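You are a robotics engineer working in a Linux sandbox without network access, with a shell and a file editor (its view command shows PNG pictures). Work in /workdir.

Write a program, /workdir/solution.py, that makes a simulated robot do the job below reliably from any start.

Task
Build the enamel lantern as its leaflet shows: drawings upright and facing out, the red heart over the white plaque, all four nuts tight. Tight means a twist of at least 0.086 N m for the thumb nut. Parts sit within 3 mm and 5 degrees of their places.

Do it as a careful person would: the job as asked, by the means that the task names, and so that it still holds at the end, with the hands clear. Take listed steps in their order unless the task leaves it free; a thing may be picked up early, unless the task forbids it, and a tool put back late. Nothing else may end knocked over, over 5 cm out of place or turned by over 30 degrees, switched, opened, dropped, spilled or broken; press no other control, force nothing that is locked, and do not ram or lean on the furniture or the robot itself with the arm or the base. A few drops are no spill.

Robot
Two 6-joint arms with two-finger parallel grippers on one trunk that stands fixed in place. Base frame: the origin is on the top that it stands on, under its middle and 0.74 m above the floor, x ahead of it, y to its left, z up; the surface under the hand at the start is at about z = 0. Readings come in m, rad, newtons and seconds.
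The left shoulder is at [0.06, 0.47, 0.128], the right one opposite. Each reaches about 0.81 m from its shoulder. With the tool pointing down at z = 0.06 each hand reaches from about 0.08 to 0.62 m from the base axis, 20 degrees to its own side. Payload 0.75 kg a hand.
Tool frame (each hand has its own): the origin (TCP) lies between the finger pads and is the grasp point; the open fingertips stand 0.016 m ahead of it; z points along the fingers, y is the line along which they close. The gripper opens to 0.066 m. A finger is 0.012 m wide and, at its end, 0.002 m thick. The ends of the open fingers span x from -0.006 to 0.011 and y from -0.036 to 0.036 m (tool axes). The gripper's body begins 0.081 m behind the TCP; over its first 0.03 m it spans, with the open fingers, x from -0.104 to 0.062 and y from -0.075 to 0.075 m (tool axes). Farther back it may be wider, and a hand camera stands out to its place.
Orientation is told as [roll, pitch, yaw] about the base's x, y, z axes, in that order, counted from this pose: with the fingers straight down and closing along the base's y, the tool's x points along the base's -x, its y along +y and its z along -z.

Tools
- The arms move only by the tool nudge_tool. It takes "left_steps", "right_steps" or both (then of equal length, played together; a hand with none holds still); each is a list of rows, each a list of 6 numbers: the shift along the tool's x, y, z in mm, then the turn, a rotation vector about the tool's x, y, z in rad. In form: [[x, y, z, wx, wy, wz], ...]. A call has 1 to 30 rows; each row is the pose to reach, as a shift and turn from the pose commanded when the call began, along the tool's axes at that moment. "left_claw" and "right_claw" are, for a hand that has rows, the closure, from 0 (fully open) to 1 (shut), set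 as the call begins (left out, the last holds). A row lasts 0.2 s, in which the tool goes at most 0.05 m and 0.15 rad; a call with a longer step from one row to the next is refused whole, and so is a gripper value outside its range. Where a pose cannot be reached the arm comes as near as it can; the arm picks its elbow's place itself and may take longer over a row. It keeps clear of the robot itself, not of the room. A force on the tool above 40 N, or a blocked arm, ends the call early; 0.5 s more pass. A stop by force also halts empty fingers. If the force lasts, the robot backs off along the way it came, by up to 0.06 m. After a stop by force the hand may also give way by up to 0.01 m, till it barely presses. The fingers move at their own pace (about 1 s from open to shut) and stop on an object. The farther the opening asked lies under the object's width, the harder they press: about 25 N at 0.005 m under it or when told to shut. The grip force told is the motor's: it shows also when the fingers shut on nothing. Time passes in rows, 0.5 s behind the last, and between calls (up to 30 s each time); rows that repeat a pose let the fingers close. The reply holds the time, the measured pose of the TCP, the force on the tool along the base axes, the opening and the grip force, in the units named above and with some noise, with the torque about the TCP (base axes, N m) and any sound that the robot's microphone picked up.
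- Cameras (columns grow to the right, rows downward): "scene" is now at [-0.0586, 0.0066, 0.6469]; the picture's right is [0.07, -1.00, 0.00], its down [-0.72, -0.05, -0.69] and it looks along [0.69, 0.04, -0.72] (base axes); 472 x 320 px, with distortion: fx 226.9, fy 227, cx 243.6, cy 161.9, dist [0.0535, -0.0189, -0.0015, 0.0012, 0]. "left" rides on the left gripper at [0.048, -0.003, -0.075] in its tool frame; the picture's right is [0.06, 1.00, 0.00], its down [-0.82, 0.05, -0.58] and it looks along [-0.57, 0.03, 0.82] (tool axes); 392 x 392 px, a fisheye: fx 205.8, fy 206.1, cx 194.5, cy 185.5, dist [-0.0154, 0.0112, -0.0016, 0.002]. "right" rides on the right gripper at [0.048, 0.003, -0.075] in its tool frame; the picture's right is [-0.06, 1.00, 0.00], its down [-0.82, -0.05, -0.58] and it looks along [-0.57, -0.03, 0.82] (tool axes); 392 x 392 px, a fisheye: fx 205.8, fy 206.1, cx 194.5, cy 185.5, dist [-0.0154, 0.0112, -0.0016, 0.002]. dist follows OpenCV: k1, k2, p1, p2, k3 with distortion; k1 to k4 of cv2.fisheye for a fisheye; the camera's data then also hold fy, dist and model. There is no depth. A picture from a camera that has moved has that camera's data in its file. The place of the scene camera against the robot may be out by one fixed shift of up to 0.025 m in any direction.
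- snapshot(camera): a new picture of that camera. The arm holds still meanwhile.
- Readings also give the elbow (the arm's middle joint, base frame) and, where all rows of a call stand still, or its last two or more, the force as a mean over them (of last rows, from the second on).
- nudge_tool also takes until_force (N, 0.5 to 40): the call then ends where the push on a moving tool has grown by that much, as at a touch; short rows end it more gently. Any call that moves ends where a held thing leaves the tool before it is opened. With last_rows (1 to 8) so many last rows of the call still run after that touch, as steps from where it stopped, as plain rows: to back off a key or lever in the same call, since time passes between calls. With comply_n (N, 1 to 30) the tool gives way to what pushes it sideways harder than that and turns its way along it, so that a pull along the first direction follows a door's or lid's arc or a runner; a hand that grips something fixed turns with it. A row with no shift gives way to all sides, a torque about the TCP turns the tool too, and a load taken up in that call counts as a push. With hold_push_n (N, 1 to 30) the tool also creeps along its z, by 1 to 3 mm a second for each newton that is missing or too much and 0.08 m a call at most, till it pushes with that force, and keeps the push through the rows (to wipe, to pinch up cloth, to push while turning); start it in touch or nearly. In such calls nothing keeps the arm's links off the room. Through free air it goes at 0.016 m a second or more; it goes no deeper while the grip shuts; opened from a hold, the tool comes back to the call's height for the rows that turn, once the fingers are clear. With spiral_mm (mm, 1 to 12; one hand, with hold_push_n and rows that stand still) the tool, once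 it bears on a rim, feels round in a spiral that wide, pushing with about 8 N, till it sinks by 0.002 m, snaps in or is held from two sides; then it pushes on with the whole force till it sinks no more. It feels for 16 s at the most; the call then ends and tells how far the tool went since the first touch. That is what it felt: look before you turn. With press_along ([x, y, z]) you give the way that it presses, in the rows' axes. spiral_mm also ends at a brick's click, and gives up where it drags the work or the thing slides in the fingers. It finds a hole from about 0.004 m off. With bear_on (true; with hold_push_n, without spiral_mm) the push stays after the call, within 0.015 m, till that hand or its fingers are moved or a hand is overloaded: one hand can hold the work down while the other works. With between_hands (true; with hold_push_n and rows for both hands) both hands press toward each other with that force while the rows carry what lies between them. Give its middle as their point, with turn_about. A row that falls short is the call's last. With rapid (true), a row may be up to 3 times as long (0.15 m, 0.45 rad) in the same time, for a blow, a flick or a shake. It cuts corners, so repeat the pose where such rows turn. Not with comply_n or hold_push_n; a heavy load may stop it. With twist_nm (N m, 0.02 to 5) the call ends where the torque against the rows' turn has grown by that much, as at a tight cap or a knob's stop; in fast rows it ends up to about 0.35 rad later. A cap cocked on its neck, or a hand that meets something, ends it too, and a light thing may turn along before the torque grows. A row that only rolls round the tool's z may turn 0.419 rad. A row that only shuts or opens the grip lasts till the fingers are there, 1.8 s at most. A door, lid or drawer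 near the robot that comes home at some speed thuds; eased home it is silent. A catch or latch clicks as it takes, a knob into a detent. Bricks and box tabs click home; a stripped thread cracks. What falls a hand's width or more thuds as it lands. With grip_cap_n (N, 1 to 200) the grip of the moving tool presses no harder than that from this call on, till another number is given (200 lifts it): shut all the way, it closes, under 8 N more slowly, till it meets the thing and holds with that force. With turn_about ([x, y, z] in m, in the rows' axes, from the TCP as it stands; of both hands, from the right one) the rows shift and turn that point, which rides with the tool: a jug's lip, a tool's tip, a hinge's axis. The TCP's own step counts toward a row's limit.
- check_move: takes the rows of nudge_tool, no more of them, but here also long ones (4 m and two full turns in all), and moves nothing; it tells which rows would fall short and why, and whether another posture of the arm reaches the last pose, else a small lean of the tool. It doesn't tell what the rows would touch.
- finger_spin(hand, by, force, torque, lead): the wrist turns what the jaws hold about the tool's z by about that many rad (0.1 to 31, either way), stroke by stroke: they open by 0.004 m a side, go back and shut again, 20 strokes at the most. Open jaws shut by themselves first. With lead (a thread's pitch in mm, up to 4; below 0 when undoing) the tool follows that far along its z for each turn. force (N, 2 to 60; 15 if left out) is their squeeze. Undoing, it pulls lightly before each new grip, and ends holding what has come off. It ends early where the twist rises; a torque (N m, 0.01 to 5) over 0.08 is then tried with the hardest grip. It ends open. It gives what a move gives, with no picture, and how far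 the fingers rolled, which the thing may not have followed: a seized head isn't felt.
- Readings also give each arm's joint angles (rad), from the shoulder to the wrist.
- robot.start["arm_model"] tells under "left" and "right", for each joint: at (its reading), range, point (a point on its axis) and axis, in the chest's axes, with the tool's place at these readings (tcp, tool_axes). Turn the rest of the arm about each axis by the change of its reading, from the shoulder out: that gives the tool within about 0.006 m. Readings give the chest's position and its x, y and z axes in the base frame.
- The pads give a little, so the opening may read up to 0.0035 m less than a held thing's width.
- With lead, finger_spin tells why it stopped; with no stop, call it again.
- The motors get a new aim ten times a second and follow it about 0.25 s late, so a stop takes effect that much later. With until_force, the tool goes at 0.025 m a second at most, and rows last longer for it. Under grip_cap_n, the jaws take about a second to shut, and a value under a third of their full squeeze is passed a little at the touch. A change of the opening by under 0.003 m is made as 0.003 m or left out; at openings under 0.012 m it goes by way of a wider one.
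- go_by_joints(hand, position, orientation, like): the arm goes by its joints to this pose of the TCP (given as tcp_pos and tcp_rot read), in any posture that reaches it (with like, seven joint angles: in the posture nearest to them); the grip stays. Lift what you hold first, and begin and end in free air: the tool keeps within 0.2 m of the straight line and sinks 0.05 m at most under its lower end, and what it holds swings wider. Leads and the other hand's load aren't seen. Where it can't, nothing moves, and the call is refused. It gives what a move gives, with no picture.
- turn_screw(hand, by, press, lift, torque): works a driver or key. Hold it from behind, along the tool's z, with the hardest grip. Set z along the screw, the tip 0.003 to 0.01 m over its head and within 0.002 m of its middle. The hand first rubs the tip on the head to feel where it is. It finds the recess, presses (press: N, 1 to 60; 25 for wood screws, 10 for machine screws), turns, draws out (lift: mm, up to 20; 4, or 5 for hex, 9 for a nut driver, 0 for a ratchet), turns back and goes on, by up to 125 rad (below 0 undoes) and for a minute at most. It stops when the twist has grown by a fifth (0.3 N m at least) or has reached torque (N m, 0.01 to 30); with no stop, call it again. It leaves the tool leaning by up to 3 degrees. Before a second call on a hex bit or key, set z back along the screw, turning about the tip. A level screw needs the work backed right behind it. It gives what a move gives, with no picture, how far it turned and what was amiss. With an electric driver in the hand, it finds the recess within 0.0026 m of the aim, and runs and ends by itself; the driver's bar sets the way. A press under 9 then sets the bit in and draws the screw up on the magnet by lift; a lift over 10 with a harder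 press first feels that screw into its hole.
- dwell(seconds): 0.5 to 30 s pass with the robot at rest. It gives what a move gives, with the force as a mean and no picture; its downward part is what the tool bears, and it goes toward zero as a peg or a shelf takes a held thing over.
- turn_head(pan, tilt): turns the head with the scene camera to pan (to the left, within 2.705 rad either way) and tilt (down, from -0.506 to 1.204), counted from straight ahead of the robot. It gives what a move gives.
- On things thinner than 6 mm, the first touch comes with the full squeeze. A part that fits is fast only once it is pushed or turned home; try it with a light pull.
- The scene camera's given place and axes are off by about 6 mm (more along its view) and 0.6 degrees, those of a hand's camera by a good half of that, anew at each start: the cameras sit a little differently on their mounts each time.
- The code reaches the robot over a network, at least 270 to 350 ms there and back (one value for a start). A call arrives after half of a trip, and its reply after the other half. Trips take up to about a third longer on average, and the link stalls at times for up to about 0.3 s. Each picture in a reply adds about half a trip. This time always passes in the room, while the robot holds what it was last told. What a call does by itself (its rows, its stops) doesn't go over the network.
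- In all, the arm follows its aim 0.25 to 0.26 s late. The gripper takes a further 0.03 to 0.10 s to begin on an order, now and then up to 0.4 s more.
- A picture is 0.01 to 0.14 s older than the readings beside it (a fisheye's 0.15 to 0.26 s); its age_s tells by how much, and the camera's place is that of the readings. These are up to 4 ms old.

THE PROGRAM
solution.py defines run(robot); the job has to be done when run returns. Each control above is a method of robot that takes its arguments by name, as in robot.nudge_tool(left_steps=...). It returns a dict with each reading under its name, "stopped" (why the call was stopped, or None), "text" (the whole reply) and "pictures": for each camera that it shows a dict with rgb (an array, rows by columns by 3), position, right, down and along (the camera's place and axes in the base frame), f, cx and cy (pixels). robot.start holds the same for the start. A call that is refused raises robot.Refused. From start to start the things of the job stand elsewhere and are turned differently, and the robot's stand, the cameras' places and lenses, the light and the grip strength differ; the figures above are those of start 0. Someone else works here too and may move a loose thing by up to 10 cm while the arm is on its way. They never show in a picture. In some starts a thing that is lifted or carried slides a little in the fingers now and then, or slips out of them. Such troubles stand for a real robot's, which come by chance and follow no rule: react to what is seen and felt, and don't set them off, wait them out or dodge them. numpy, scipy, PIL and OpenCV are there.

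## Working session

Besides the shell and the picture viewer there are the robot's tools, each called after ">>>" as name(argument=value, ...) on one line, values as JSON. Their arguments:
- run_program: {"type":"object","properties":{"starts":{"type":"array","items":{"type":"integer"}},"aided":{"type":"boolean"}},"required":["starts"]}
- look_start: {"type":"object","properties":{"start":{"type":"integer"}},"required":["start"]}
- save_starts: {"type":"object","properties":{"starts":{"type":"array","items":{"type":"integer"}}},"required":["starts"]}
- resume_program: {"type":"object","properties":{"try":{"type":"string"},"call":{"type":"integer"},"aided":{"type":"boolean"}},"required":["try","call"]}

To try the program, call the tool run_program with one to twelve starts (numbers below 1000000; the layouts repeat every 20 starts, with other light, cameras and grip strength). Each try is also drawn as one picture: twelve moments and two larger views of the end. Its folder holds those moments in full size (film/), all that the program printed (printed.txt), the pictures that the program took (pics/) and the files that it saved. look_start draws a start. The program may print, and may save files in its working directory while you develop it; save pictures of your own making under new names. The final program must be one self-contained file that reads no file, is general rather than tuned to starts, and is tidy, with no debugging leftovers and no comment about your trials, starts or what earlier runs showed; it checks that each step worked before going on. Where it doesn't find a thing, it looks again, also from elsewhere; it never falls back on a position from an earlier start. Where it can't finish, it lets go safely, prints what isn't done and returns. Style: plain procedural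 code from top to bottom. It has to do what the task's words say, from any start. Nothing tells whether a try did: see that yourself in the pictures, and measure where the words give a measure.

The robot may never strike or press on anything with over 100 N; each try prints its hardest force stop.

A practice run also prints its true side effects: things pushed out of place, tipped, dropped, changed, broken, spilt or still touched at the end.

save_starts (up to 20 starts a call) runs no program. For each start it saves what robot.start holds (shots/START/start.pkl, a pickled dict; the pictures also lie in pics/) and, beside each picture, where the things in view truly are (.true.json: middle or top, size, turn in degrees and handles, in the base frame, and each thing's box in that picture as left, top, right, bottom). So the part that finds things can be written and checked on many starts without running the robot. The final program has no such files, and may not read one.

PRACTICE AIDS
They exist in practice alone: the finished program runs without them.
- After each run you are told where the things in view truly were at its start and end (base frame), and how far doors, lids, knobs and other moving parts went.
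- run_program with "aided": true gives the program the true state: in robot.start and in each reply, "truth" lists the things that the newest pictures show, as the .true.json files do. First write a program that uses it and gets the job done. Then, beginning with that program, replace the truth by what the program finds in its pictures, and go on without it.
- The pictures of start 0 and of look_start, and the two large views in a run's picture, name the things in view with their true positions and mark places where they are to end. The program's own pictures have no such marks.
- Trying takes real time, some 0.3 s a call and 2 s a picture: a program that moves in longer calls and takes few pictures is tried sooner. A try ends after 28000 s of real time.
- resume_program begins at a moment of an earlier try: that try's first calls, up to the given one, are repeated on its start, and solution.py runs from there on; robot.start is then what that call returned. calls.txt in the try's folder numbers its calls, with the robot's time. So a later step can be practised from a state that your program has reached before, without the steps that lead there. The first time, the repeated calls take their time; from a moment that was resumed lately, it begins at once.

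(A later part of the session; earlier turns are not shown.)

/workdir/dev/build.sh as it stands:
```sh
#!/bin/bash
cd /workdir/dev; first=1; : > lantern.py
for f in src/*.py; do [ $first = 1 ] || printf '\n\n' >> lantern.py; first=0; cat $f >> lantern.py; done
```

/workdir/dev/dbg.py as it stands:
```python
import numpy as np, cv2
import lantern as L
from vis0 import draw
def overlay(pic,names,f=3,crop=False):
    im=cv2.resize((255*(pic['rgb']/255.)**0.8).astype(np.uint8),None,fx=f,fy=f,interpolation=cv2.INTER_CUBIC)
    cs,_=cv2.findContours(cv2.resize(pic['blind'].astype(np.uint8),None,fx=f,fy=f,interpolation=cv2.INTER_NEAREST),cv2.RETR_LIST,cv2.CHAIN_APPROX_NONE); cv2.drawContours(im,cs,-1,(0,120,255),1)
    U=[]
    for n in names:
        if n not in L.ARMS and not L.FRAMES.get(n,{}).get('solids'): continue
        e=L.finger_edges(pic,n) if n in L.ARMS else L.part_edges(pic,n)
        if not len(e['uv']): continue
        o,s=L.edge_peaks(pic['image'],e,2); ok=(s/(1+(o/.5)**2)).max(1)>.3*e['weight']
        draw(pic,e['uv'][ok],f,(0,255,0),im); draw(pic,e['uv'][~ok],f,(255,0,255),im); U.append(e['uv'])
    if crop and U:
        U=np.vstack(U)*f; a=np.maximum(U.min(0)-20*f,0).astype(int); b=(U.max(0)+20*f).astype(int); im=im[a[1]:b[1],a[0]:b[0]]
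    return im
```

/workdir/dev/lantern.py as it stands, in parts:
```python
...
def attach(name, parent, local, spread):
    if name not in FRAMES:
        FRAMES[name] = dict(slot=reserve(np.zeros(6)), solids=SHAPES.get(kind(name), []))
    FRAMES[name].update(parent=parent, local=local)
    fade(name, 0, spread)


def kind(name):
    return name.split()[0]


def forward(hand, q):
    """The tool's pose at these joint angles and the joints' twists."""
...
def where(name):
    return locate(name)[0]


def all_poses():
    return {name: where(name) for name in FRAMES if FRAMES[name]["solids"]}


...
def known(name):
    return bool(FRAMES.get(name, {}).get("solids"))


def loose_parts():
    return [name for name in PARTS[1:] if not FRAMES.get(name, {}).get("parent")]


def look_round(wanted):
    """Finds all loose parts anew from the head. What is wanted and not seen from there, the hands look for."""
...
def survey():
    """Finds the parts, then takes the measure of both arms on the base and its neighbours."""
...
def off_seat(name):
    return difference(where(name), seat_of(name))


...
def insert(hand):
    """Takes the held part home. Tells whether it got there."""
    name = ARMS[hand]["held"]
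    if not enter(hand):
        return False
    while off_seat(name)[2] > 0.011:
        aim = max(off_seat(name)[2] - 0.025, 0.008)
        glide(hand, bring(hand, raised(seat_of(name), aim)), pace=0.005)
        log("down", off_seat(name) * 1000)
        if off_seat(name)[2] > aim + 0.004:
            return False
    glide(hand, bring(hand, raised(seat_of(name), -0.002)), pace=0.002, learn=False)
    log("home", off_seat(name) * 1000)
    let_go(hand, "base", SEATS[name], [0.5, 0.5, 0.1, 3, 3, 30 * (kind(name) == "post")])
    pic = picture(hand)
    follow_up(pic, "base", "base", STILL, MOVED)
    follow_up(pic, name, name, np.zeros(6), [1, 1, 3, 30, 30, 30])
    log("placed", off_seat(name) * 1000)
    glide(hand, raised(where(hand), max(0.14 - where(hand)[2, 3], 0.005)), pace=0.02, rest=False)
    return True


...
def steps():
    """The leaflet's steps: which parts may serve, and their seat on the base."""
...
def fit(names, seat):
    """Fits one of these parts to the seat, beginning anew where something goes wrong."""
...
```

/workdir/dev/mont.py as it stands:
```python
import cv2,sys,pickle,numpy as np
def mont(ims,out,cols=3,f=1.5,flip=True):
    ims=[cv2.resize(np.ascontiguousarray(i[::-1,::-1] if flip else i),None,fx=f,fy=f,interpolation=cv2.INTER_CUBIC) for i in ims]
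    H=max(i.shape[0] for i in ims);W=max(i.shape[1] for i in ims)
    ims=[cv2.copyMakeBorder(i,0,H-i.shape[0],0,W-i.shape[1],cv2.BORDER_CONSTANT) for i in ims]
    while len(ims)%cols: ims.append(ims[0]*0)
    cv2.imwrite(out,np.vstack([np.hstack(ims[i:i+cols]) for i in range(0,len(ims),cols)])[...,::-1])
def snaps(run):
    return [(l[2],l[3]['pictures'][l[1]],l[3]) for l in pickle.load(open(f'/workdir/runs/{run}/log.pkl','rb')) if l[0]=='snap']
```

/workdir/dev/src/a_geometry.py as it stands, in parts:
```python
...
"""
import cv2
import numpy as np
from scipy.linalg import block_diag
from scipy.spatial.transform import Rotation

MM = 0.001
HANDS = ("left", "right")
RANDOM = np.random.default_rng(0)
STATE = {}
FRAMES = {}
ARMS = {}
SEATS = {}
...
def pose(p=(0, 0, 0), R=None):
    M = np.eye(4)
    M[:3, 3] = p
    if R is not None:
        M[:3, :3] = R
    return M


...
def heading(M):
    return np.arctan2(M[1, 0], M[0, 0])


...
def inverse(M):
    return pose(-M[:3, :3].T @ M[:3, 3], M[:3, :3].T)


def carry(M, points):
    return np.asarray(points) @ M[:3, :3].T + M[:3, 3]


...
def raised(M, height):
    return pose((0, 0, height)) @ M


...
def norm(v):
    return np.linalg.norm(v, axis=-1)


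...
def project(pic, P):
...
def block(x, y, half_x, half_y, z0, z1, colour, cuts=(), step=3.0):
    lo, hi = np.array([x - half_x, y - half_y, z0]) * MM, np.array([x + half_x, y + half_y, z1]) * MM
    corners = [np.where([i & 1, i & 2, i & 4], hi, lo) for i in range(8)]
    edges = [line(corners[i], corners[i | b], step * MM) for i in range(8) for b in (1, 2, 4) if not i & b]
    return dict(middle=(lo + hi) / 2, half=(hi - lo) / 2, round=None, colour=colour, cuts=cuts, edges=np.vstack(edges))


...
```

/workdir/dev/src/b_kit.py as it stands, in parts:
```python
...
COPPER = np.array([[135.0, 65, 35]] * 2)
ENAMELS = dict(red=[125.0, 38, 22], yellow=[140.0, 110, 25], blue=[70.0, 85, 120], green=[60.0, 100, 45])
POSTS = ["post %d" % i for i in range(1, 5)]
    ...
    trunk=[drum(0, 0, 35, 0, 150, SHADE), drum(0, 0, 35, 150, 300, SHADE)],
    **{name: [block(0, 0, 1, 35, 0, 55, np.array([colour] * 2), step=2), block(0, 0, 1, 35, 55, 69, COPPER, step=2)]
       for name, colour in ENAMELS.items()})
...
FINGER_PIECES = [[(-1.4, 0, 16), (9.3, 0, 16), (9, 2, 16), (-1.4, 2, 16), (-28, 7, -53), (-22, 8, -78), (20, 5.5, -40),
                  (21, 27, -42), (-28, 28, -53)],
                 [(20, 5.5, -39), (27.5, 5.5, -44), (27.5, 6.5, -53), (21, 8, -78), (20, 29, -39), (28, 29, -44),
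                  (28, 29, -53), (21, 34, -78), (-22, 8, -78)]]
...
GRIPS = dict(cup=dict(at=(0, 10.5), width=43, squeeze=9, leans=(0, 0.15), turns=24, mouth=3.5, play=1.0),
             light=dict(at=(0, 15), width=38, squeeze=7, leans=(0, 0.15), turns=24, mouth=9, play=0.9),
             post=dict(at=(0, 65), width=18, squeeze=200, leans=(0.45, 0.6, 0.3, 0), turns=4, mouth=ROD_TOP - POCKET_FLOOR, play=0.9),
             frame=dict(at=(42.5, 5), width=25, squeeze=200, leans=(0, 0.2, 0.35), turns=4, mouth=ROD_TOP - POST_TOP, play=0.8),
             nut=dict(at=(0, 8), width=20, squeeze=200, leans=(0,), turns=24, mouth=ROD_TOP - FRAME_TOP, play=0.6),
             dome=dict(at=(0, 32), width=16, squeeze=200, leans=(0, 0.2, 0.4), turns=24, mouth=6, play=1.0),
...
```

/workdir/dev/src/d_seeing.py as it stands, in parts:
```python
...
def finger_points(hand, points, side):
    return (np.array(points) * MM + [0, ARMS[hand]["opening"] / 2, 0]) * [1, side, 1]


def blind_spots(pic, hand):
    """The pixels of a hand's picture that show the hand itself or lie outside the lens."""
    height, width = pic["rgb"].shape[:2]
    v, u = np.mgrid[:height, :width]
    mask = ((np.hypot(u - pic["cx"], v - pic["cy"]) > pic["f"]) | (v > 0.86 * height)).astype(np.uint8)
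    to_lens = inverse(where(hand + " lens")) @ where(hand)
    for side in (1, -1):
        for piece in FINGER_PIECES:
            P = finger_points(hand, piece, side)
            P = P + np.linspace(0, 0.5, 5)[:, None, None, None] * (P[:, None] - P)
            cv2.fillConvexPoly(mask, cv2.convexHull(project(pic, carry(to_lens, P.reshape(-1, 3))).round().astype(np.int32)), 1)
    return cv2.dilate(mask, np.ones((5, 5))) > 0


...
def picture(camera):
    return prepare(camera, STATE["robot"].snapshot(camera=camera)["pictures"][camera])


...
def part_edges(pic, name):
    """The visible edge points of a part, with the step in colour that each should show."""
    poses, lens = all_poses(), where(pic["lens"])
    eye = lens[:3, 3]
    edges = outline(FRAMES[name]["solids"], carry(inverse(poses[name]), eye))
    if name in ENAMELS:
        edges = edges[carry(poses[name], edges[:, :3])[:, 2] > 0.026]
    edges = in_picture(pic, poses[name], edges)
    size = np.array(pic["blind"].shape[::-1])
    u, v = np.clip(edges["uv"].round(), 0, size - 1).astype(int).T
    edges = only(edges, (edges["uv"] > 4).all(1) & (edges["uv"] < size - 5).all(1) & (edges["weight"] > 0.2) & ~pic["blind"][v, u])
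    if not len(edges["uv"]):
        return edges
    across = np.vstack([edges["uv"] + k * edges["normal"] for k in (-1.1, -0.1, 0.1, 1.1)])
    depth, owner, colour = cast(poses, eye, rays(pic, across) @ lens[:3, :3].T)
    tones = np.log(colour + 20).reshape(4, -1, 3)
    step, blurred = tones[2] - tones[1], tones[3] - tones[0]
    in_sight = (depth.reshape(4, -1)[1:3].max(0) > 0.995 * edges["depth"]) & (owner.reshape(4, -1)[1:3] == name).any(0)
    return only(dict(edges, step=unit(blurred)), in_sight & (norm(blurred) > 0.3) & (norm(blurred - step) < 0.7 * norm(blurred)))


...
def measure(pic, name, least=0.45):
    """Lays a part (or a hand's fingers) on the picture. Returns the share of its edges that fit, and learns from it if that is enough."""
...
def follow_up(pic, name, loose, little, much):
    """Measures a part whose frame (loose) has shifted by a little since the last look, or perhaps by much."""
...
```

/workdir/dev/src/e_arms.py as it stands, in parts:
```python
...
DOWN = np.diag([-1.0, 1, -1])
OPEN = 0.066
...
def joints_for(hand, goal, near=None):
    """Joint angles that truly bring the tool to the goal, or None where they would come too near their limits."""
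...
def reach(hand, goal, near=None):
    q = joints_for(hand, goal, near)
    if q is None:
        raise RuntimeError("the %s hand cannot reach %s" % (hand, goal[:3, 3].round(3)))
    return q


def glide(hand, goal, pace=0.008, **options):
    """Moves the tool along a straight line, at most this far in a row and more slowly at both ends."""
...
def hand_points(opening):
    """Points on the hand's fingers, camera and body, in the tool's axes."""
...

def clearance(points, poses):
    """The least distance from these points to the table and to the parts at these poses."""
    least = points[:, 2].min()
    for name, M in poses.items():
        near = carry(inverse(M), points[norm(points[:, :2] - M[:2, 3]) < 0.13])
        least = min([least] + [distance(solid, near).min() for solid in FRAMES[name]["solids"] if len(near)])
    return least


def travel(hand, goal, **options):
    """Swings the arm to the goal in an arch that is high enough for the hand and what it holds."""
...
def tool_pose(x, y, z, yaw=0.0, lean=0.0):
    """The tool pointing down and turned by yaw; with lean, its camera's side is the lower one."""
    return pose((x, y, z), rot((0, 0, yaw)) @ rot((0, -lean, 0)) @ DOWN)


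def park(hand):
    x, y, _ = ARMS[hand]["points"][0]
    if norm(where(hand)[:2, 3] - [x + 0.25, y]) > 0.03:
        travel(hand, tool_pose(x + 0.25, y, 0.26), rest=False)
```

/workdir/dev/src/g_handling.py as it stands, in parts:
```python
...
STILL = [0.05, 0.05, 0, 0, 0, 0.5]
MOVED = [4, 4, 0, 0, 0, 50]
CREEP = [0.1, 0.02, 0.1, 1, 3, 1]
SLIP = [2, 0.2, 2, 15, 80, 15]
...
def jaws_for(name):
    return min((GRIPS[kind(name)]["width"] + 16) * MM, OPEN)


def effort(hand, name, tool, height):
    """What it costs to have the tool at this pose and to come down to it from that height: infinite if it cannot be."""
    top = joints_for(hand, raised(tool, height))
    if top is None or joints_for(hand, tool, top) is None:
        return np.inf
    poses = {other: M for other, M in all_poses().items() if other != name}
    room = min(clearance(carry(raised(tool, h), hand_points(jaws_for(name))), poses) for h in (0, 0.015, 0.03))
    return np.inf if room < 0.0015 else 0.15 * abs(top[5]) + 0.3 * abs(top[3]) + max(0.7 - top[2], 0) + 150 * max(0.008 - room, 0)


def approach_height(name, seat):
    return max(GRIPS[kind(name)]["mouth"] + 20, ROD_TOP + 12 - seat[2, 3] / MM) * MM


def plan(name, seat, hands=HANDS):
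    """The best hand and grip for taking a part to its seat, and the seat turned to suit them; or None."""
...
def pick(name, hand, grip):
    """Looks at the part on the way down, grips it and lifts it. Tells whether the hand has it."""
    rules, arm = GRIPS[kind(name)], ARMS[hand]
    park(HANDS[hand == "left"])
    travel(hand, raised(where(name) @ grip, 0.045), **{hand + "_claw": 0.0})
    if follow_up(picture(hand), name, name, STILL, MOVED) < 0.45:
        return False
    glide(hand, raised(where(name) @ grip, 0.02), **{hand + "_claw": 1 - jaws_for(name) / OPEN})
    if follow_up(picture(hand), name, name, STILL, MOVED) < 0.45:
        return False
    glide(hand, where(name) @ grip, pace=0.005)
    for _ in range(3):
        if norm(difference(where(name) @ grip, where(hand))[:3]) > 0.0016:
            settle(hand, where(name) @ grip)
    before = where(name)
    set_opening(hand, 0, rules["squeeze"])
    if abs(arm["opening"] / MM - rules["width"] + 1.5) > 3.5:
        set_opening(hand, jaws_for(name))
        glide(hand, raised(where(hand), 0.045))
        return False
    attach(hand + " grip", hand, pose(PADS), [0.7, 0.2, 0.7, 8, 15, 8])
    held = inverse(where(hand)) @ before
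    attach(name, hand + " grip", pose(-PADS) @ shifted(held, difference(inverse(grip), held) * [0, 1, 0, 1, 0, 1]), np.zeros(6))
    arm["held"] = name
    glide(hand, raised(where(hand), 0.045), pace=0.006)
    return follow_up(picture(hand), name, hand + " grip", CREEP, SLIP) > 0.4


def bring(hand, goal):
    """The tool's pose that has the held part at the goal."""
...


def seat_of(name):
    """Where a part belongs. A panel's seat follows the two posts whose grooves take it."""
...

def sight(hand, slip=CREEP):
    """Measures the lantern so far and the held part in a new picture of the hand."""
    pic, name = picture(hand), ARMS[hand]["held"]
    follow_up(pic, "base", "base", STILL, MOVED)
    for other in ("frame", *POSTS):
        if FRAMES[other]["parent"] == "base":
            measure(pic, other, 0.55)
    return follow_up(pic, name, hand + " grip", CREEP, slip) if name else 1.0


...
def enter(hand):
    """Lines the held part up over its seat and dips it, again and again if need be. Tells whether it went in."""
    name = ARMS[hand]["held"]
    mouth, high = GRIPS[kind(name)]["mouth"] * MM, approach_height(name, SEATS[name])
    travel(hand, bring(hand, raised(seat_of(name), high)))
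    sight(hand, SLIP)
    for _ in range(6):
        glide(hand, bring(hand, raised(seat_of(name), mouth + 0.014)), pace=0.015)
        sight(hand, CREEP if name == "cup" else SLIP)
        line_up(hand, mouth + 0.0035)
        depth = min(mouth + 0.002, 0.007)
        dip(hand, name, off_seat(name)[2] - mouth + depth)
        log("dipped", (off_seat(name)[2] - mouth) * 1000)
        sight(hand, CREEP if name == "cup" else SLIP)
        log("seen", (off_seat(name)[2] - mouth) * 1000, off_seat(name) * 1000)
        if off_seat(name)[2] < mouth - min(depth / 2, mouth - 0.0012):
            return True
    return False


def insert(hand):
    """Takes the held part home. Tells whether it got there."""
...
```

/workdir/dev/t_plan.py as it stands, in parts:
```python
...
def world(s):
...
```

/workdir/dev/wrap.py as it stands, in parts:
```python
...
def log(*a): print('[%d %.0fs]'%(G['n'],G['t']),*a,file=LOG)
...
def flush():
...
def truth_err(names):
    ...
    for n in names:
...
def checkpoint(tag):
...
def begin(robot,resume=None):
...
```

View /workdir/start0/pics/000_scene.png

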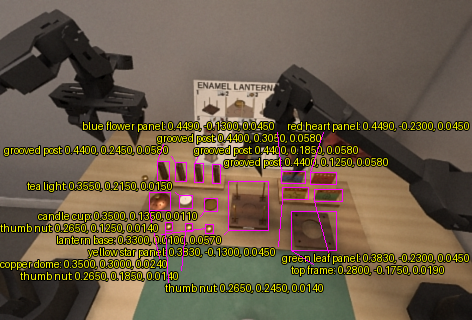

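View /workdir/runs/016_start9/film.png

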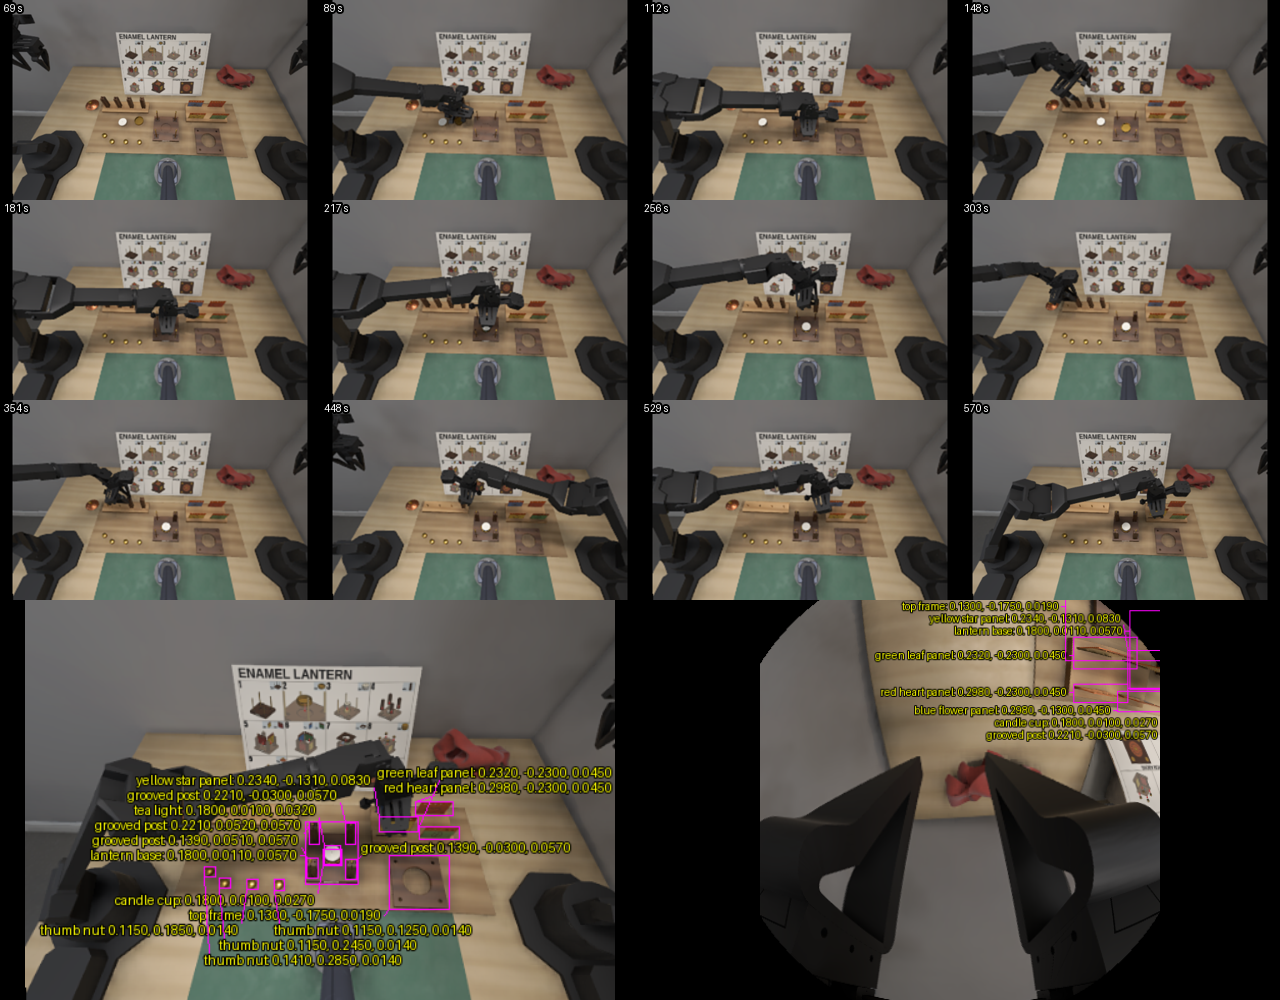

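```bash
cd /workdir; python - <<'E'
import re
def sub(f,a,b,c=1):
    s=open('dev/src/'+f).read(); assert a in s,(f,a); open('dev/src/'+f,'w').write(s.replace(a,b,c))
sub('b_kit.py',"[block(0, 0, 1, 35, 0, 55, np.array([colour] * 2), step=2), block(0, 0, 1, 35, 55, 69, COPPER, step=2)]","[block(0, 0, 0.6, 35, 0, 54, np.array([colour] * 2), step=2), block(0, 0, 0.6, 35, 54, 69, COPPER, step=2)]")
sub('d_seeing.py','''    """The pixels of a hand's picture that show the hand itself or lie outside the lens."""''','''    """The pixels of a hand's picture that show fingers or lie outside the lens."""''')
sub('d_seeing.py','''    to_lens = inverse(where(hand + " lens")) @ where(hand)
    for side in (1, -1):
        for piece in FINGER_PIECES:
            P = finger_points(hand, piece, side)
            P = P + np.linspace(0, 0.5, 5)[:, None, None, None] * (P[:, None] - P)
            cv2.fillConvexPoly(mask, cv2.convexHull(project(pic, carry(to_lens, P.reshape(-1, 3))).round().astype(np.int32)), 1)
''','''    for owner, side, piece in product(HANDS, (1, -1), FINGER_PIECES):
        P = carry(inverse(where(hand + " lens")) @ where(owner), finger_points(owner, piece, side))
        if owner == hand or P[:, 2].min() > 0:
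            P = P + np.linspace(0, 0.5, 5)[:, None, None, None] * (P[:, None] - P)
            cv2.fillConvexPoly(mask, cv2.convexHull(project(pic, P.reshape(-1, 3)).round().astype(np.int32)), 1)
''')
sub('a_geometry.py','import cv2\n','from itertools import product\n\nimport cv2\n')
sub('a_geometry.py','from scipy.spatial.transform','from scipy.spatial import cKDTree\nfrom scipy.spatial.transform')
sub('a_geometry.py','HANDS = ("left", "right")\n','HANDS = ("left", "right")\nOTHER = dict(left="right", right="left")\n')
sub('e_arms.py','''def clearance(points''','''def arm_points(hand, q, opening):
    """Points on the hand, and on the middle line of the wrist and the forearm."""
    M, J = forward(hand, q)
    elbow, wrist = [np.linalg.lstsq(np.vstack([np.cross(np.eye(3), J[3:, j]).T for j in pair]), J[:3, pair].T.ravel(), rcond=None)[0]
                    for pair in ([2, 3], [4, 5])]
    return carry(M, hand_points(opening)), np.vstack([np.linspace(carry(M, (0, 0, -0.11)), wrist, 8), np.linspace(wrist, elbow, 16)])


def clearance(points''')
sub('g_handling.py','''    return np.inf if room < 0.0015 else 0.15 * abs(top[5]) + 0.3 * abs(top[3]) + max(0.7 - top[2], 0) + 150 * max(0.008 - room, 0)
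''','''    stretch = norm(tool[:2, 3] - ARMS[hand]["points"][0, :2])
    strain = 0.15 * abs(top[5]) + 0.3 * abs(top[3]) + max(0.7 - top[2], 0) + 4 * max(stretch - 0.5, 0)
    return np.inf if room < 0.0015 else strain + 150 * max(0.008 - room, 0)
''')
sub('g_handling.py','''    park(HANDS[hand == "left"])
    travel(hand, raised(where(name) @ grip, 0.045), **{hand + "_claw": 0.0})
    if follow_up(picture(hand), name, name, STILL, MOVED) < 0.45:
        return False
    glide(hand, raised(where(name) @ grip, 0.02), **{hand + "_claw": 1 - jaws_for(name) / OPEN})
    if follow_up(picture(hand), name, name, STILL, MOVED) < 0.45:
        return False
''','''    aside = pose((-0.05 * (name in ENAMELS), 0, 0))
    park(OTHER[hand])
    travel(hand, raised(where(name) @ aside @ grip, 0.045), **{hand + "_claw": 0.0})
    if follow_up(picture(hand), name, name, STILL, MOVED) < 0.45:
        return False
    glide(hand, raised(where(name) @ grip, 0.022), **{hand + "_claw": 1 - jaws_for(name) / OPEN})
    if name not in ENAMELS and follow_up(picture(hand), name, name, STILL, MOVED) < 0.45:
        return False
''')
sub('g_handling.py','''    return follow_up(picture(hand), name, hand + " grip", CREEP, SLIP) > 0.4
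''','''    return name in ENAMELS or follow_up(picture(hand), name, hand + " grip", CREEP, SLIP) > 0.4
''')
sub('g_handling.py','''def sight(hand, slip=CREEP):
    """Measures the lantern so far and the held part in a new picture of the hand."""
    pic, name = picture(hand), ARMS[hand]["held"]
    follow_up(pic, "base", "base", STILL, MOVED)
    for other in ("frame", *POSTS):
        if FRAMES[other]["parent"] == "base":
            measure(pic, other, 0.55)
    return follow_up(pic, name, hand + " grip", CREEP, slip) if name else 1.0
''','''def viewpoints(hand):
    """Poses from which the other hand sees the held part from the side, clear of this hand all the way down; the best first."""
    name, other = ARMS[hand]["held"], OTHER[hand]
    mouth = raised(seat_of(name), GRIPS[kind(name)]["mouth"] * MM)
    ways = [ARMS[hand]["q"]] + [reach(hand, bring(hand, M), ARMS[hand]["q"]) for M in (mouth, seat_of(name))]
    body, bones = [cKDTree(np.vstack(points)) for points in zip(*[arm_points(hand, q, 0.03) for q in ways])]
    poses, found = all_poses(), []
    for yaw, lean, far in product(np.arange(-2.1, 0.1, 0.26) * ARMS[other]["side"], (0.7, 0.85), (0.16, 0.18, 0.21, 0.25)):
        M = tool_pose(0, 0, 0, yaw, lean)
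        M[:3, 3] = mouth[:3, 3] - carry(M @ FRAMES[other + " mount"]["local"], (0, -0.15 * far, far))
        q = joints_for(other, M)
        if q is None:
            continue
        points, middle = arm_points(other, q, OPEN)
        gaps = [tree.query(P)[0].min() - girth for tree, P, girth in ((body, points, 0), (bones, points, 0.04), (body, middle, 0.04), (bones, middle, 0.08))]
        if min(gaps) > 0.03 and clearance(points, poses) > 0.02 and clearance(middle, poses) > 0.06:
            askew = np.arccos(abs(where(hand)[:2, 1] @ [np.cos(yaw), np.sin(yaw)]))
            found.append((max(askew, 0.3) ** 2 + 8 * far + 0.2 * abs(q[3]), M))
    return [M for _, M in sorted(found, key=lambda item: item[0])]


def watch(hand):
    """Brings the other hand's camera to where it sees the held part from the side."""
    travel(OTHER[hand], viewpoints(hand)[0], **{OTHER[hand] + "_claw": 0.0})
    ARMS[OTHER[hand]]["watching"] = True


def sight(hand, slip=CREEP):
    """Measures the lantern so far and the held part in new pictures. Returns how well the part fits them."""
    name, best = ARMS[hand]["held"], 0.0
    for camera in [hand] + [OTHER[hand]] * ARMS[OTHER[hand]].get("watching", False):
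        pic = picture(camera)
        follow_up(pic, "base", "base", STILL, MOVED)
        for other in ("frame", *POSTS):
            if FRAMES[other]["parent"] == "base":
                measure(pic, other, 0.55)
        if camera != hand or name not in ENAMELS:
            best = max(best, follow_up(pic, name, hand + " grip", CREEP, slip))
    return best
''')
sub('g_handling.py','''    sight(hand, SLIP)
    for _ in range(6):''','''    if name in ENAMELS:
        watch(hand)
    sight(hand, SLIP)
    for _ in range(6):''')
sub('e_arms.py','''    x, y, _ = ARMS[hand]["points"][0]
''','''    x, y, _ = ARMS[hand]["points"][0]
    ARMS[hand]["watching"] = False
''')
E
bash dev/build.sh
cat > dev/t_view.py <<'E'
import sys; sys.path.insert(0,'/workdir/dev')
from t_plan import *
for s in eval(sys.argv[1]):
    world(s); out=[]
    if where('base')[0,3]>0.29: attach('base',None,pose((-min(0.042,where('base')[0,3]-0.28),0,0))@where('base'),[0]*6)
    for names,seat in steps():
        n=[m for m in names if m in loose_parts()]; n=max(n,key=lambda n:where(n)[1,3])
        if n in ENAMELS:
            p=plan(n,seat)
            if not p: out.append(n+':NONE'); continue
            hand,grip,SEATS[n]=p
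            ARMS[hand]['q']=reach(hand,raised(where('base')@SEATS[n]@grip,approach_height(n,seat))); ARMS[hand]['held']=n
            attach(n,hand,inverse(grip),[0]*6); t0=time.time(); V=viewpoints(hand); 
            v=V[0] if V else None
            out.append('%s:%s lean%.1f yaw%.0f n=%d %s'%(n[:3],hand[0],np.arccos(-grip[2,2]),np.degrees(heading(SEATS[n]@grip@pose(R=DOWN))),len(V),'' if v is None else 'v%.0f d%.0f'%(np.degrees(heading(v@pose(R=DOWN))),1000*norm((v@FRAMES['left mount']['local'])[:3,3]-raised(seat_of(n),0.069)[:3,3]))))
        SEATS[n]=seat; attach(n,'base',seat,[0]*6)
    print(s,where('base')[:2,3],'%.1fs'%(time.time()-t0),' | '.join(out))
E
python dev/t_view.py "[9,0,2,4,13,1,19]"; python - <<'E'
import sys; sys.path.insert(0,'/workdir/dev')
from t_plan import *
world(0); print(arm_points('left',ARMS['left']['q'],OPEN)[1][[0,7,-1]], ARMS['left']['range'])
E
```

```text
9 [0.18 0.01] 0.6s yel:r lean0.4 yaw180 n=9 v-91 d212 | red:r lean0.4 yaw90 n=14 v-46 d253 | blu:r lean0.4 yaw-0 n=9 v-91 d212 | gre:r lean0.4 yaw90 n=14 v-46 d253
0 [0.29 0.01] 0.5s yel:r lean0.4 yaw0 n=9 v-91 d212 | red:r lean0.4 yaw90 n=15 v-31 d253 | blu:r lean0.4 yaw-0 n=9 v-91 d212 | gre:r lean0.4 yaw90 n=15 v-31 d253
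2 [ 0.24 -0.04] 0.5s yel:r lean0.4 yaw180 n=9 v-91 d212 | red:r lean0.4 yaw90 n=12 v-61 d253 | blu:r lean0.4 yaw-0 n=9 v-91 d212 | gre:r lean0.4 yaw90 n=14 v-46 d253
4 [ 0.23 -0.04] 0.5s yel:r lean0.4 yaw180 n=9 v-91 d212 | red:r lean0.4 yaw90 n=12 v-120 d253 | blu:r lean0.4 yaw-0 n=9 v-91 d212 | gre:r lean0.4 yaw90 n=14 v-46 d253
13 [ 0.19 -0.  ] 0.6s yel:r lean0.4 yaw180 n=9 v-91 d212 | red:r lean0.4 yaw90 n=13 v-120 d253 | blu:r lean0.4 yaw-0 n=9 v-91 d212 | gre:r lean0.4 yaw90 n=14 v-46 d253
1 [ 0.29 -0.04] 0.5s yel:r lean0.4 yaw180 n=10 v-91 d212 | red:r lean0.4 yaw90 n=14 v-46 d253 | blu:r lean0.4 yaw-0 n=9 v-91 d212 | gre:r lean0.4 yaw90 n=15 v-31 d253
19 [ 0.29 -0.04] 0.5s yel:r lean0.4 yaw180 n=10 v-91 d212 | red:r lean0.4 yaw90 n=14 v-46 d253 | blu:r lean0.4 yaw-0 n=9 v-91 d212 | gre:r lean0.4 yaw90 n=15 v-31 d253
[[0.3  0.29 0.43]
 [0.3  0.29 0.52]
 [0.07 0.46 0.43]] [[-3.05  3.05]
 [-1.82  1.22]
 [ 0.03  3.11]
 [-3.05  3.05]
 [-1.83  2.2 ]
 [-3.05  3.05]]
```

```bash
cd /workdir; python - <<'E'
def sub(f,a,b,c=1):
    s=open('dev/src/'+f).read(); assert a in s,(f,a); open('dev/src/'+f,'w').write(s.replace(a,b,c))
sub('g_handling.py','''    ways = [ARMS[hand]["q"]] + [reach(hand, bring(hand, M), ARMS[hand]["q"]) for M in (mouth, seat_of(name))]
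''','''    ways = [ARMS[hand]["q"], reach(hand, bring(hand, raised(mouth, -0.012)), ARMS[hand]["q"])]
''')
sub('g_handling.py','clear of this hand all the way down;','clear of this hand;')
sub('g_handling.py','(0.7, 0.85), (0.16, 0.18, 0.21, 0.25)','(0.75, 0.95), (0.16, 0.18, 0.2, 0.23, 0.26)')
sub('g_handling.py','''    while off_seat(name)[2] > 0.011:''','''    park(OTHER[hand])
    while off_seat(name)[2] > 0.011:''')
E
bash dev/build.sh;python dev/t_view.py "[9,0,2]"
cat > solution.py <<'E'
import sys; sys.path.insert(0,'/workdir/dev')
from wrap import *
from lantern import *
RESUME='016_start9/ck_yellow6.pkl'
def run(robot):
    r=begin(robot,RESUME); t0=time.process_time()
    try:
        if not known('base'): L.survey(); log(truth_err(L.PARTS))
        else: look_round([])
        done=sum(f['parent']=='base' for f in FRAMES.values())
        for i,(names,seat) in list(enumerate(steps()))[done:done+1]:
            checkpoint('%s%d'%(kind(names[0]),i)); n=L.fit(names,seat); log(truth_err(['base',n]))
        checkpoint('end'); log('cpu',time.process_time()-t0)
    except Exception: log(traceback.format_exc())
    flush()
E
```

```text
9 [0.18 0.01] 0.9s yel:r lean0.4 yaw180 n=14 v-91 d233 | red:r lean0.4 yaw90 n=27 v-31 d263 | blu:r lean0.4 yaw-0 n=18 v-105 d202 | gre:r lean0.4 yaw90 n=26 v-46 d233
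0 [0.29 0.01] 0.9s yel:r lean0.4 yaw0 n=17 v-91 d233 | red:r lean0.4 yaw90 n=29 v-31 d233 | blu:r lean0.4 yaw-0 n=18 v-105 d202 | gre:r lean0.4 yaw90 n=26 v-31 d233
2 [ 0.24 -0.04] 0.9s yel:r lean0.4 yaw180 n=14 v-91 d233 | red:r lean0.4 yaw90 n=20 v-61 d202 | blu:r lean0.4 yaw-0 n=19 v-105 d202 | gre:r lean0.4 yaw90 n=26 v-46 d233
```

>>> resume_program(try="016_start9", call=221, aided=true)

```text
start 9: the program ran to its end; ended at 620 s after 43 calls; force stops 0; side effects: none; picture: runs/017_start9/film.png
truly, at the start (base frame, m): lantern base middle [0.18, 0.01, 0.057], turned -90.0 degrees; candle cup middle [0.218, 0.141, 0.011], turned -151.0 degrees; tea light middle [0.205, 0.215, 0.015], turned 90.0 degrees; grooved post middle [0.29, 0.125, 0.058], turned -90.0 degrees; grooved post middle [0.29, 0.185, 0.058], turned -90.0 degrees; grooved post middle [0.29, 0.245, 0.058], turned -90.0 degrees; grooved post middle [0.29, 0.305, 0.058], turned -90.0 degrees; red heart panel middle [0.299, -0.23, 0.045], turned -90.0 degrees; yellow star panel middle [0.233, -0.13, 0.045], turned -90.0 degrees; green leaf panel middle [0.233, -0.23, 0.045], turned -90.0 degrees; blue flower panel middle [0.299, -0.13, 0.045], turned -90.0 degrees; top frame middle [0.13, -0.175, 0.019], turned -90.0 degrees; copper dome middle [0.304, 0.395, 0.018], turned 147.0 degrees; thumb nut middle [0.115, 0.125, 0.014], turned 90.0 degrees; thumb nut middle [0.115, 0.185, 0.014], turned 90.0 degrees; thumb nut middle [0.115, 0.245, 0.014], turned 90.0 degrees
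truly, at the end (base frame, m): lantern base middle [0.18, 0.009, 0.057], turned -88.0 degrees; candle cup middle [0.18, 0.01, 0.027], turned 135.0 degrees; tea light middle [0.18, 0.01, 0.032], turned -76.0 degrees; grooved post middle [0.137, 0.048, 0.057], turned -87.0 degrees; grooved post middle [0.219, 0.052, 0.057], turned -88.0 degrees; grooved post middle [0.141, -0.034, 0.057], turned -88.0 degrees; grooved post middle [0.223, -0.03, 0.057], turned -177.0 degrees; red heart panel middle [0.298, -0.23, 0.045], turned -90.0 degrees; yellow star panel middle [0.232, -0.13, 0.045], turned -90.0 degrees; green leaf panel middle [0.232, -0.23, 0.045], turned -90.0 degrees; blue flower panel middle [0.297, -0.13, 0.045], turned -90.0 degrees; top frame middle [0.13, -0.175, 0.019], turned -90.0 degrees; copper dome middle [0.304, 0.395, 0.018], turned 147.0 degrees; thumb nut middle [0.115, 0.125, 0.014], turned 90.0 degrees; thumb nut middle [0.115, 0.185, 0.014], turned 90.0 degrees; thumb nut middle [0.115, 0.245, 0.014], turned 90.0 degrees
```

```bash
cd /workdir; cut -c1-200 runs/017_start9/log.txt | sed -E 's/ +/ /g'
```

```text
[223 524s] travel r 24 at [ 308.1 -466.3 269.1] miss [-1.9 3.8 9.2] dq [ -6.2 -29.7 -5.8 26.9 -5.9 -7.6] F [2.8 0. 2.1] op 29.3
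[224 524s] pic scene base=0.65 frame=0.75 dome=0.72 red=0.64 blue=0.89 green=0.57 yellow=0.83 nut1=0.89 nut2=0.91 nut3=0.88 nut4=0.87
[224 524s] CHECKPOINT yellow6
[224 524s] plan yellow right [ 230.2 -136.9 81.7 300. -328.3 1556.6]
[226 533s] travel r 20 at [ 181.6 -136.1 129.1] miss [1.4 1. 3.4] dq [-1.8 -4.4 -5.8 -1.8 1.6 8.8] F [-0.2 2.3 -0.7] op 66.0
[227 533s] pic right yellow=0.74
[228 537s] glide r 11 at [ 230. -138.7 103.4] miss [-1. -1.5 -0.4] dq [-2.2 -5.9 9.5 8. -4.9 -8. ] F [-1. -0.4 -1.6] op 18.5
[229 540s] glide r 7 at [ 233.6 -134.5 84.4] miss [2.5 2.7 2.6] dq [ -2.1 3.3 -12.8 -0.2 3.8 -0.3] F [ 0.8 1.2 -0.2] op 18.5
[230 544s] settle r 11 at [ 232.5 -139.4 80.8] miss [ 1.5 -2.3 -0.9] dq [-5.6 -1.5 4.6 -3. -1.6 -1.1] F [ 1.3 0.1 -2.1] op 18.5
[231 548s] settle r 11 at [ 231. -136.6 82. ] miss [0. 0.5 0.2] dq [ 2.5 1.4 -3.4 -6.6 2.2 3.6] F [ 3. 1.8 -0.8] op 18.5
[233 553s] !! nudge_tool stopped in row 8 (right hand): the held thing left the tool; the commanded pose is now the measured one []
[233 553s] glide r 12 at [ 230.7 -136.2 115.3] miss [ -1.1 -0.3 -11.8] dq [ 2.7 11.7 31.9 12.4 -49.1 -10. ] F [-0.7 -0.4 -0.5] op 0.0
[235 560s] travel r 15 at [180.5 -34. 196.7] miss [-3.3 1.7 3.1] dq [ 0.1 -2.4 -2.1 20.2 0.2 -5.3] F [-0.8 -1.4 -0.7] op 0.0
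[237 568s] travel l 24 at [138.7 120.4 164.1] miss [ 0.5 2.4 -0.2] dq [ 0.6 -5.3 2.3 -13.3 9.4 14. ] F [-0.5 0. 0.7] op 65.5
[238 568s] pic right base=0.69 post1=0.64 post2=0.65 post3=0.42 post4=0.61
[239 568s] pic left base=0.74 post1=0.50 post2=0.49 post3=0.53 post4=0.68 yellow=0.04
[240 572s] glide r 2 at [184.1 -34.1 181.1] miss [-0. 1.5 0.5] dq [-0.2 2.4 -5.1 3.7 -1.3 -4.7] F [ 0.3 0.5 -0.9] op 0.0
[241 572s] pic right base=0.70 post1=0.64 post2=0.67 post3=0.37 post4=0.57
[242 572s] line_up yellow [ 0.2 -1.7 -10.9 -7.1 -2.1 -4.8] sd [ 1.2 0.6 0.8 8.3 15.7 8.5]
[242 572s] pic left base=0.74 post1=0.49 post2=0.46 post3=0.51 post4=0.65 yellow=0.03
[243 577s] settle r 11 at [183. -35.2 169.6] miss [-1.2 0.2 -0.6] dq [ 3. 4.6 -5. -0.7 6.6 1. ] F [ 0.8 2.7 -0.1] op 0.0
[244 577s] pic right base=0.70 post1=0.65 post2=0.70 post3=0.31 post4=0.54
[245 577s] line_up yellow [ 1.2 0.1 0.6 5.7 -1.8 -8.3] sd [ 1.2 0.6 0.8 8.4 15.9 8.6]
[245 577s] pic left base=0.73 post1=0.45 post2=0.46 post3=0.51 post4=0.65 yellow=0.05
[246 583s] settle r 11 at [182.3 -35.8 170.5] miss [-1.7 -0.3 0.3] dq [ 3.5 -1.6 1.6 -0.8 1.6 -1.3] F [-2.2 -4.5 -2.3] op 0.0
[247 583s] pic right base=0.68 post1=0.66 post2=0.55 post3=0.29 post4=0.54
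[248 583s] line_up yellow [ 1.8 0.4 -0.4 1. -0.2 -5.6] sd [ 1.3 0.6 0.8 8.4 16.2 8.6]
[248 583s] pic left base=0.74 post1=0.49 post2=0.48 post3=0.48 post4=0.61 yellow=0.02
[249 588s] settle r 11 at [184.1 -35.9 169.8] miss [ 0.1 -0.5 -0.3] dq [-0.9 -2.3 4.9 0.5 -3.3 -2.7] F [ 0.2 0.2 -0.9] op 0.0
[250 588s] pic right base=0.63 post1=0.64 post2=0.68 post3=0.31 post4=0.58
[251 588s] line_up yellow [-0.1 0.3 0.3 -2.1 -0.3 0. ] sd [ 1.3 0.6 0.8 8.4 16.5 8.6]
[251 588s] pic left base=0.73 post1=0.47 post2=0.49 post3=0.49 post4=0.65 yellow=0.02
[252 592s] dip r 6 at [185.2 -34.9 160.7] miss [0.8 0.2 1.2] dq [-0.8 -1.2 -2.8 -1.3 0.4 -1.1] F [1.4 2.3 0. ] op 0.0
[252 592s] dipped -5.928423777484398
[253 592s] pic right base=0.64 post1=0.65 post2=0.74 post3=0.30 post4=0.57
[254 592s] seen -5.950098769426745 [ 0.8 -0.8 63. -15.2 7.2 -0.1]
[254 592s] pic left base=0.75 post1=0.48 post2=0.50 post3=0.46 post4=0.60 yellow=0.04
[256 601s] travel l 24 at [311.5 464.6 263.1] miss [ 1.5 -5.8 2.8] dq [ 0.9 -6.7 -4.3 28.1 -7.9 -21.7] F [-3. -0.9 -2.8] op 65.5
[257 604s] glide r 8 at [185.3 -34.7 137. ] miss [1.4 0.6 1.3] dq [-1. -1. -4.1 -3.4 -0.7 -1.4] F [-0.5 0.2 -0.1] op 0.0
[257 604s] down [ 1.8 0.9 39.3 4.3 -5.5 0.5]
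[258 607s] glide r 8 at [184.3 -36.6 113.2] miss [ 0.4 -1.3 1.3] dq [-1. -5.5 4. -2.4 0.7 4.9] F [-0.7 -0.5 -1.5] op 0.0
[258 607s] down [ 0.5 -1.5 15.6 -2.2 -2.5 -4.7]
[259 609s] glide r 3 at [184.6 -34.3 104.9] miss [ 0.7 0.9 -0.7] dq [ 0.5 3.1 -3.7 -2.6 -1.8 3.3] F [-0.1 -0.4 1. ] op 0.0
[259 609s] down [ 1. 0.9 7.3 -0.3 -3.5 -2.5]
[260 612s] glide r 8 at [183.1 -36.7 94.2] miss [-0.7 -1.5 -1.4] dq [ 0.2 1.5 3.5 -0.2 3.2 -1.1] F [-2. -3.2 -2.1] op 0.0
[260 612s] home [-1. -1.9 -3.4 -6.8 3.5 2.4]
[262 618s] glide r 7 at [183.6 -36.3 117.9] miss [ 0. 0.1 -1.3] dq [ 0.6 3.2 -1. -1.4 0.3 -4.7] F [1.5 4.3 0.2] op 12.0
[263 618s] placed [ 0. 0.2 0. 0. 0. -1.7]
[263 618s] pic right base=0.60 yellow=0.29
[264 620s] glide r 2 at [183.2 -36.5 139.1] miss [-0.3 -0.4 -0.9] dq [ 0.4 -0.8 4.3 -0.5 -2.8 -2.6] F [ 0.5 -0.9 -3.1] op 12.0
[264 620s] base[ 0.7 -3.5 -0.5]([0.18, 0.009, 0.057], [0.006, 0.109], -88.0, 0) yellow[-50. 94.5 15.5]([0.232, -0.13, 0.045], [0.01, 0.079], -90.0, 3)
[264 620s] CHECKPOINT end
[264 620s] cpu 7.7711698590000005
```

```bash
cd /workdir; ls runs/017_start9/film; tail -45 runs/017_start9/calls.txt | head -16 | cut -c1-260; python dev/ov.py 017_start9 227,239 2
```

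```text
00_123s.png
01_158s.png
02_181s.png
03_217s.png
04_247s.png
05_291s.png
06_326s.png
07_389s.png
08_434s.png
09_510s.png
10_553s.png
11_620s.png
220 515.2 s snapshot
221 516.8 s nudge_tool
222 521.8 s nudge_tool
223 523.6 s nudge_tool
224 523.9 s snapshot
225 531.5 s nudge_tool
226 533.0 s nudge_tool
227 533.3 s snapshot
228 537.3 s nudge_tool
229 540.2 s nudge_tool
230 544.0 s nudge_tool
231 547.8 s nudge_tool
232 550.1 s nudge_tool
233 553.1 s nudge_tool
234 558.2 s nudge_tool
235 560.2 s nudge_tool
```

View /workdir/tmp/a.png

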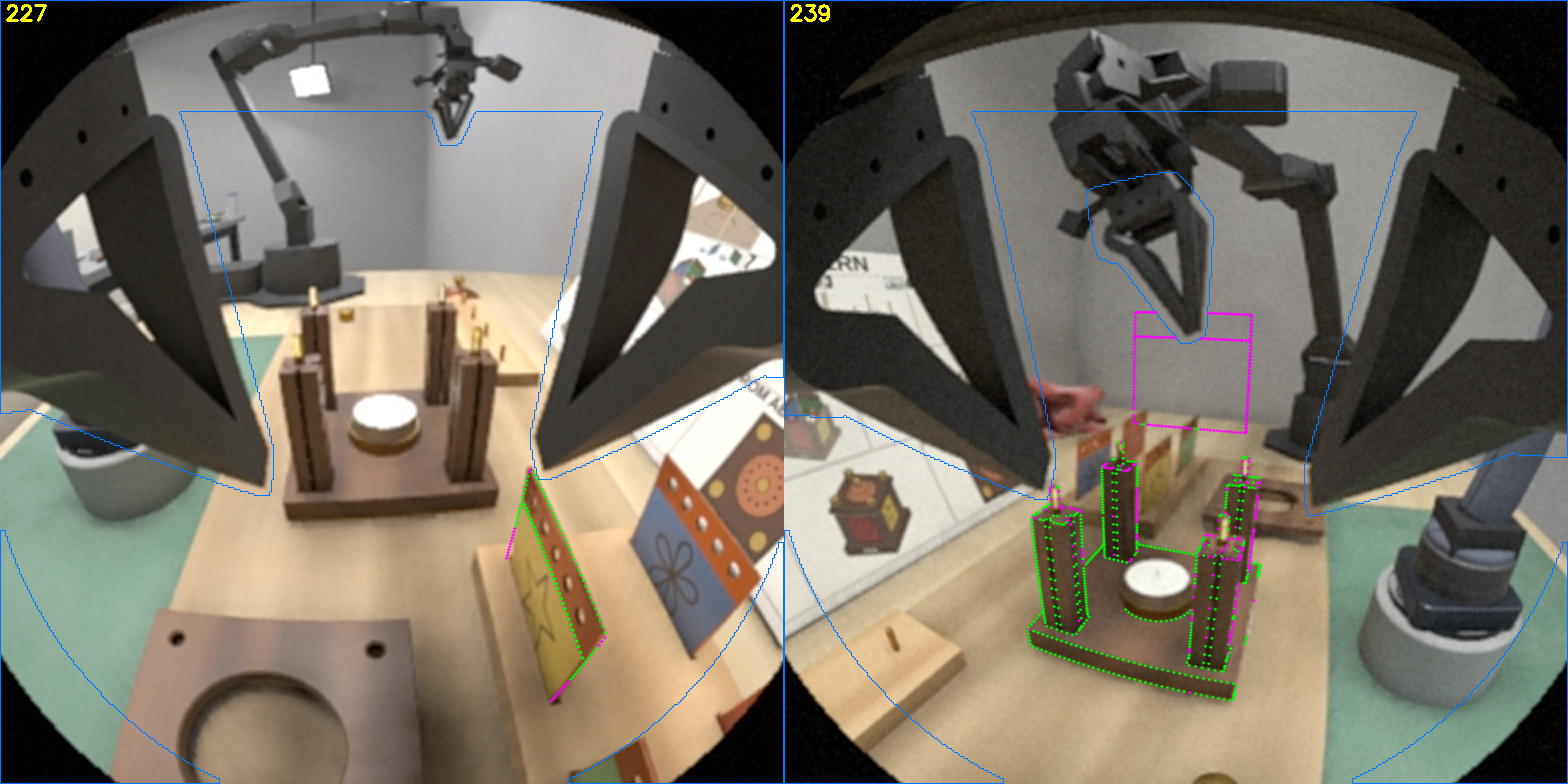

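```bash
cd /workdir; python -c "
import cv2
im=cv2.imread('runs/017_start9/film/10_553s.png'); print(im.shape)
cv2.imwrite('tmp/a.png',cv2.resize(im,None,fx=2,fy=2,interpolation=cv2.INTER_CUBIC))"; cat runs/017_start9/printed.txt | tail; ls runs/017_start9 runs/017_start9/pics | head -30
```

```text
(400, 640, 3)
runs/017_start9:
calls.txt
ck_end.pkl
ck_yellow6.pkl
film
film.png
log.txt
ov
pics
printed.txt
solution.py

runs/017_start9/pics:
269_scene.json
269_scene.png
272_right.json
272_right.png
284_right.json
284_right.png
285_left.json
285_left.png
287_right.json
287_right.png
288_left.json
288_left.png
290_right.json
290_right.png
291_left.json
291_left.png
294_right.json
```

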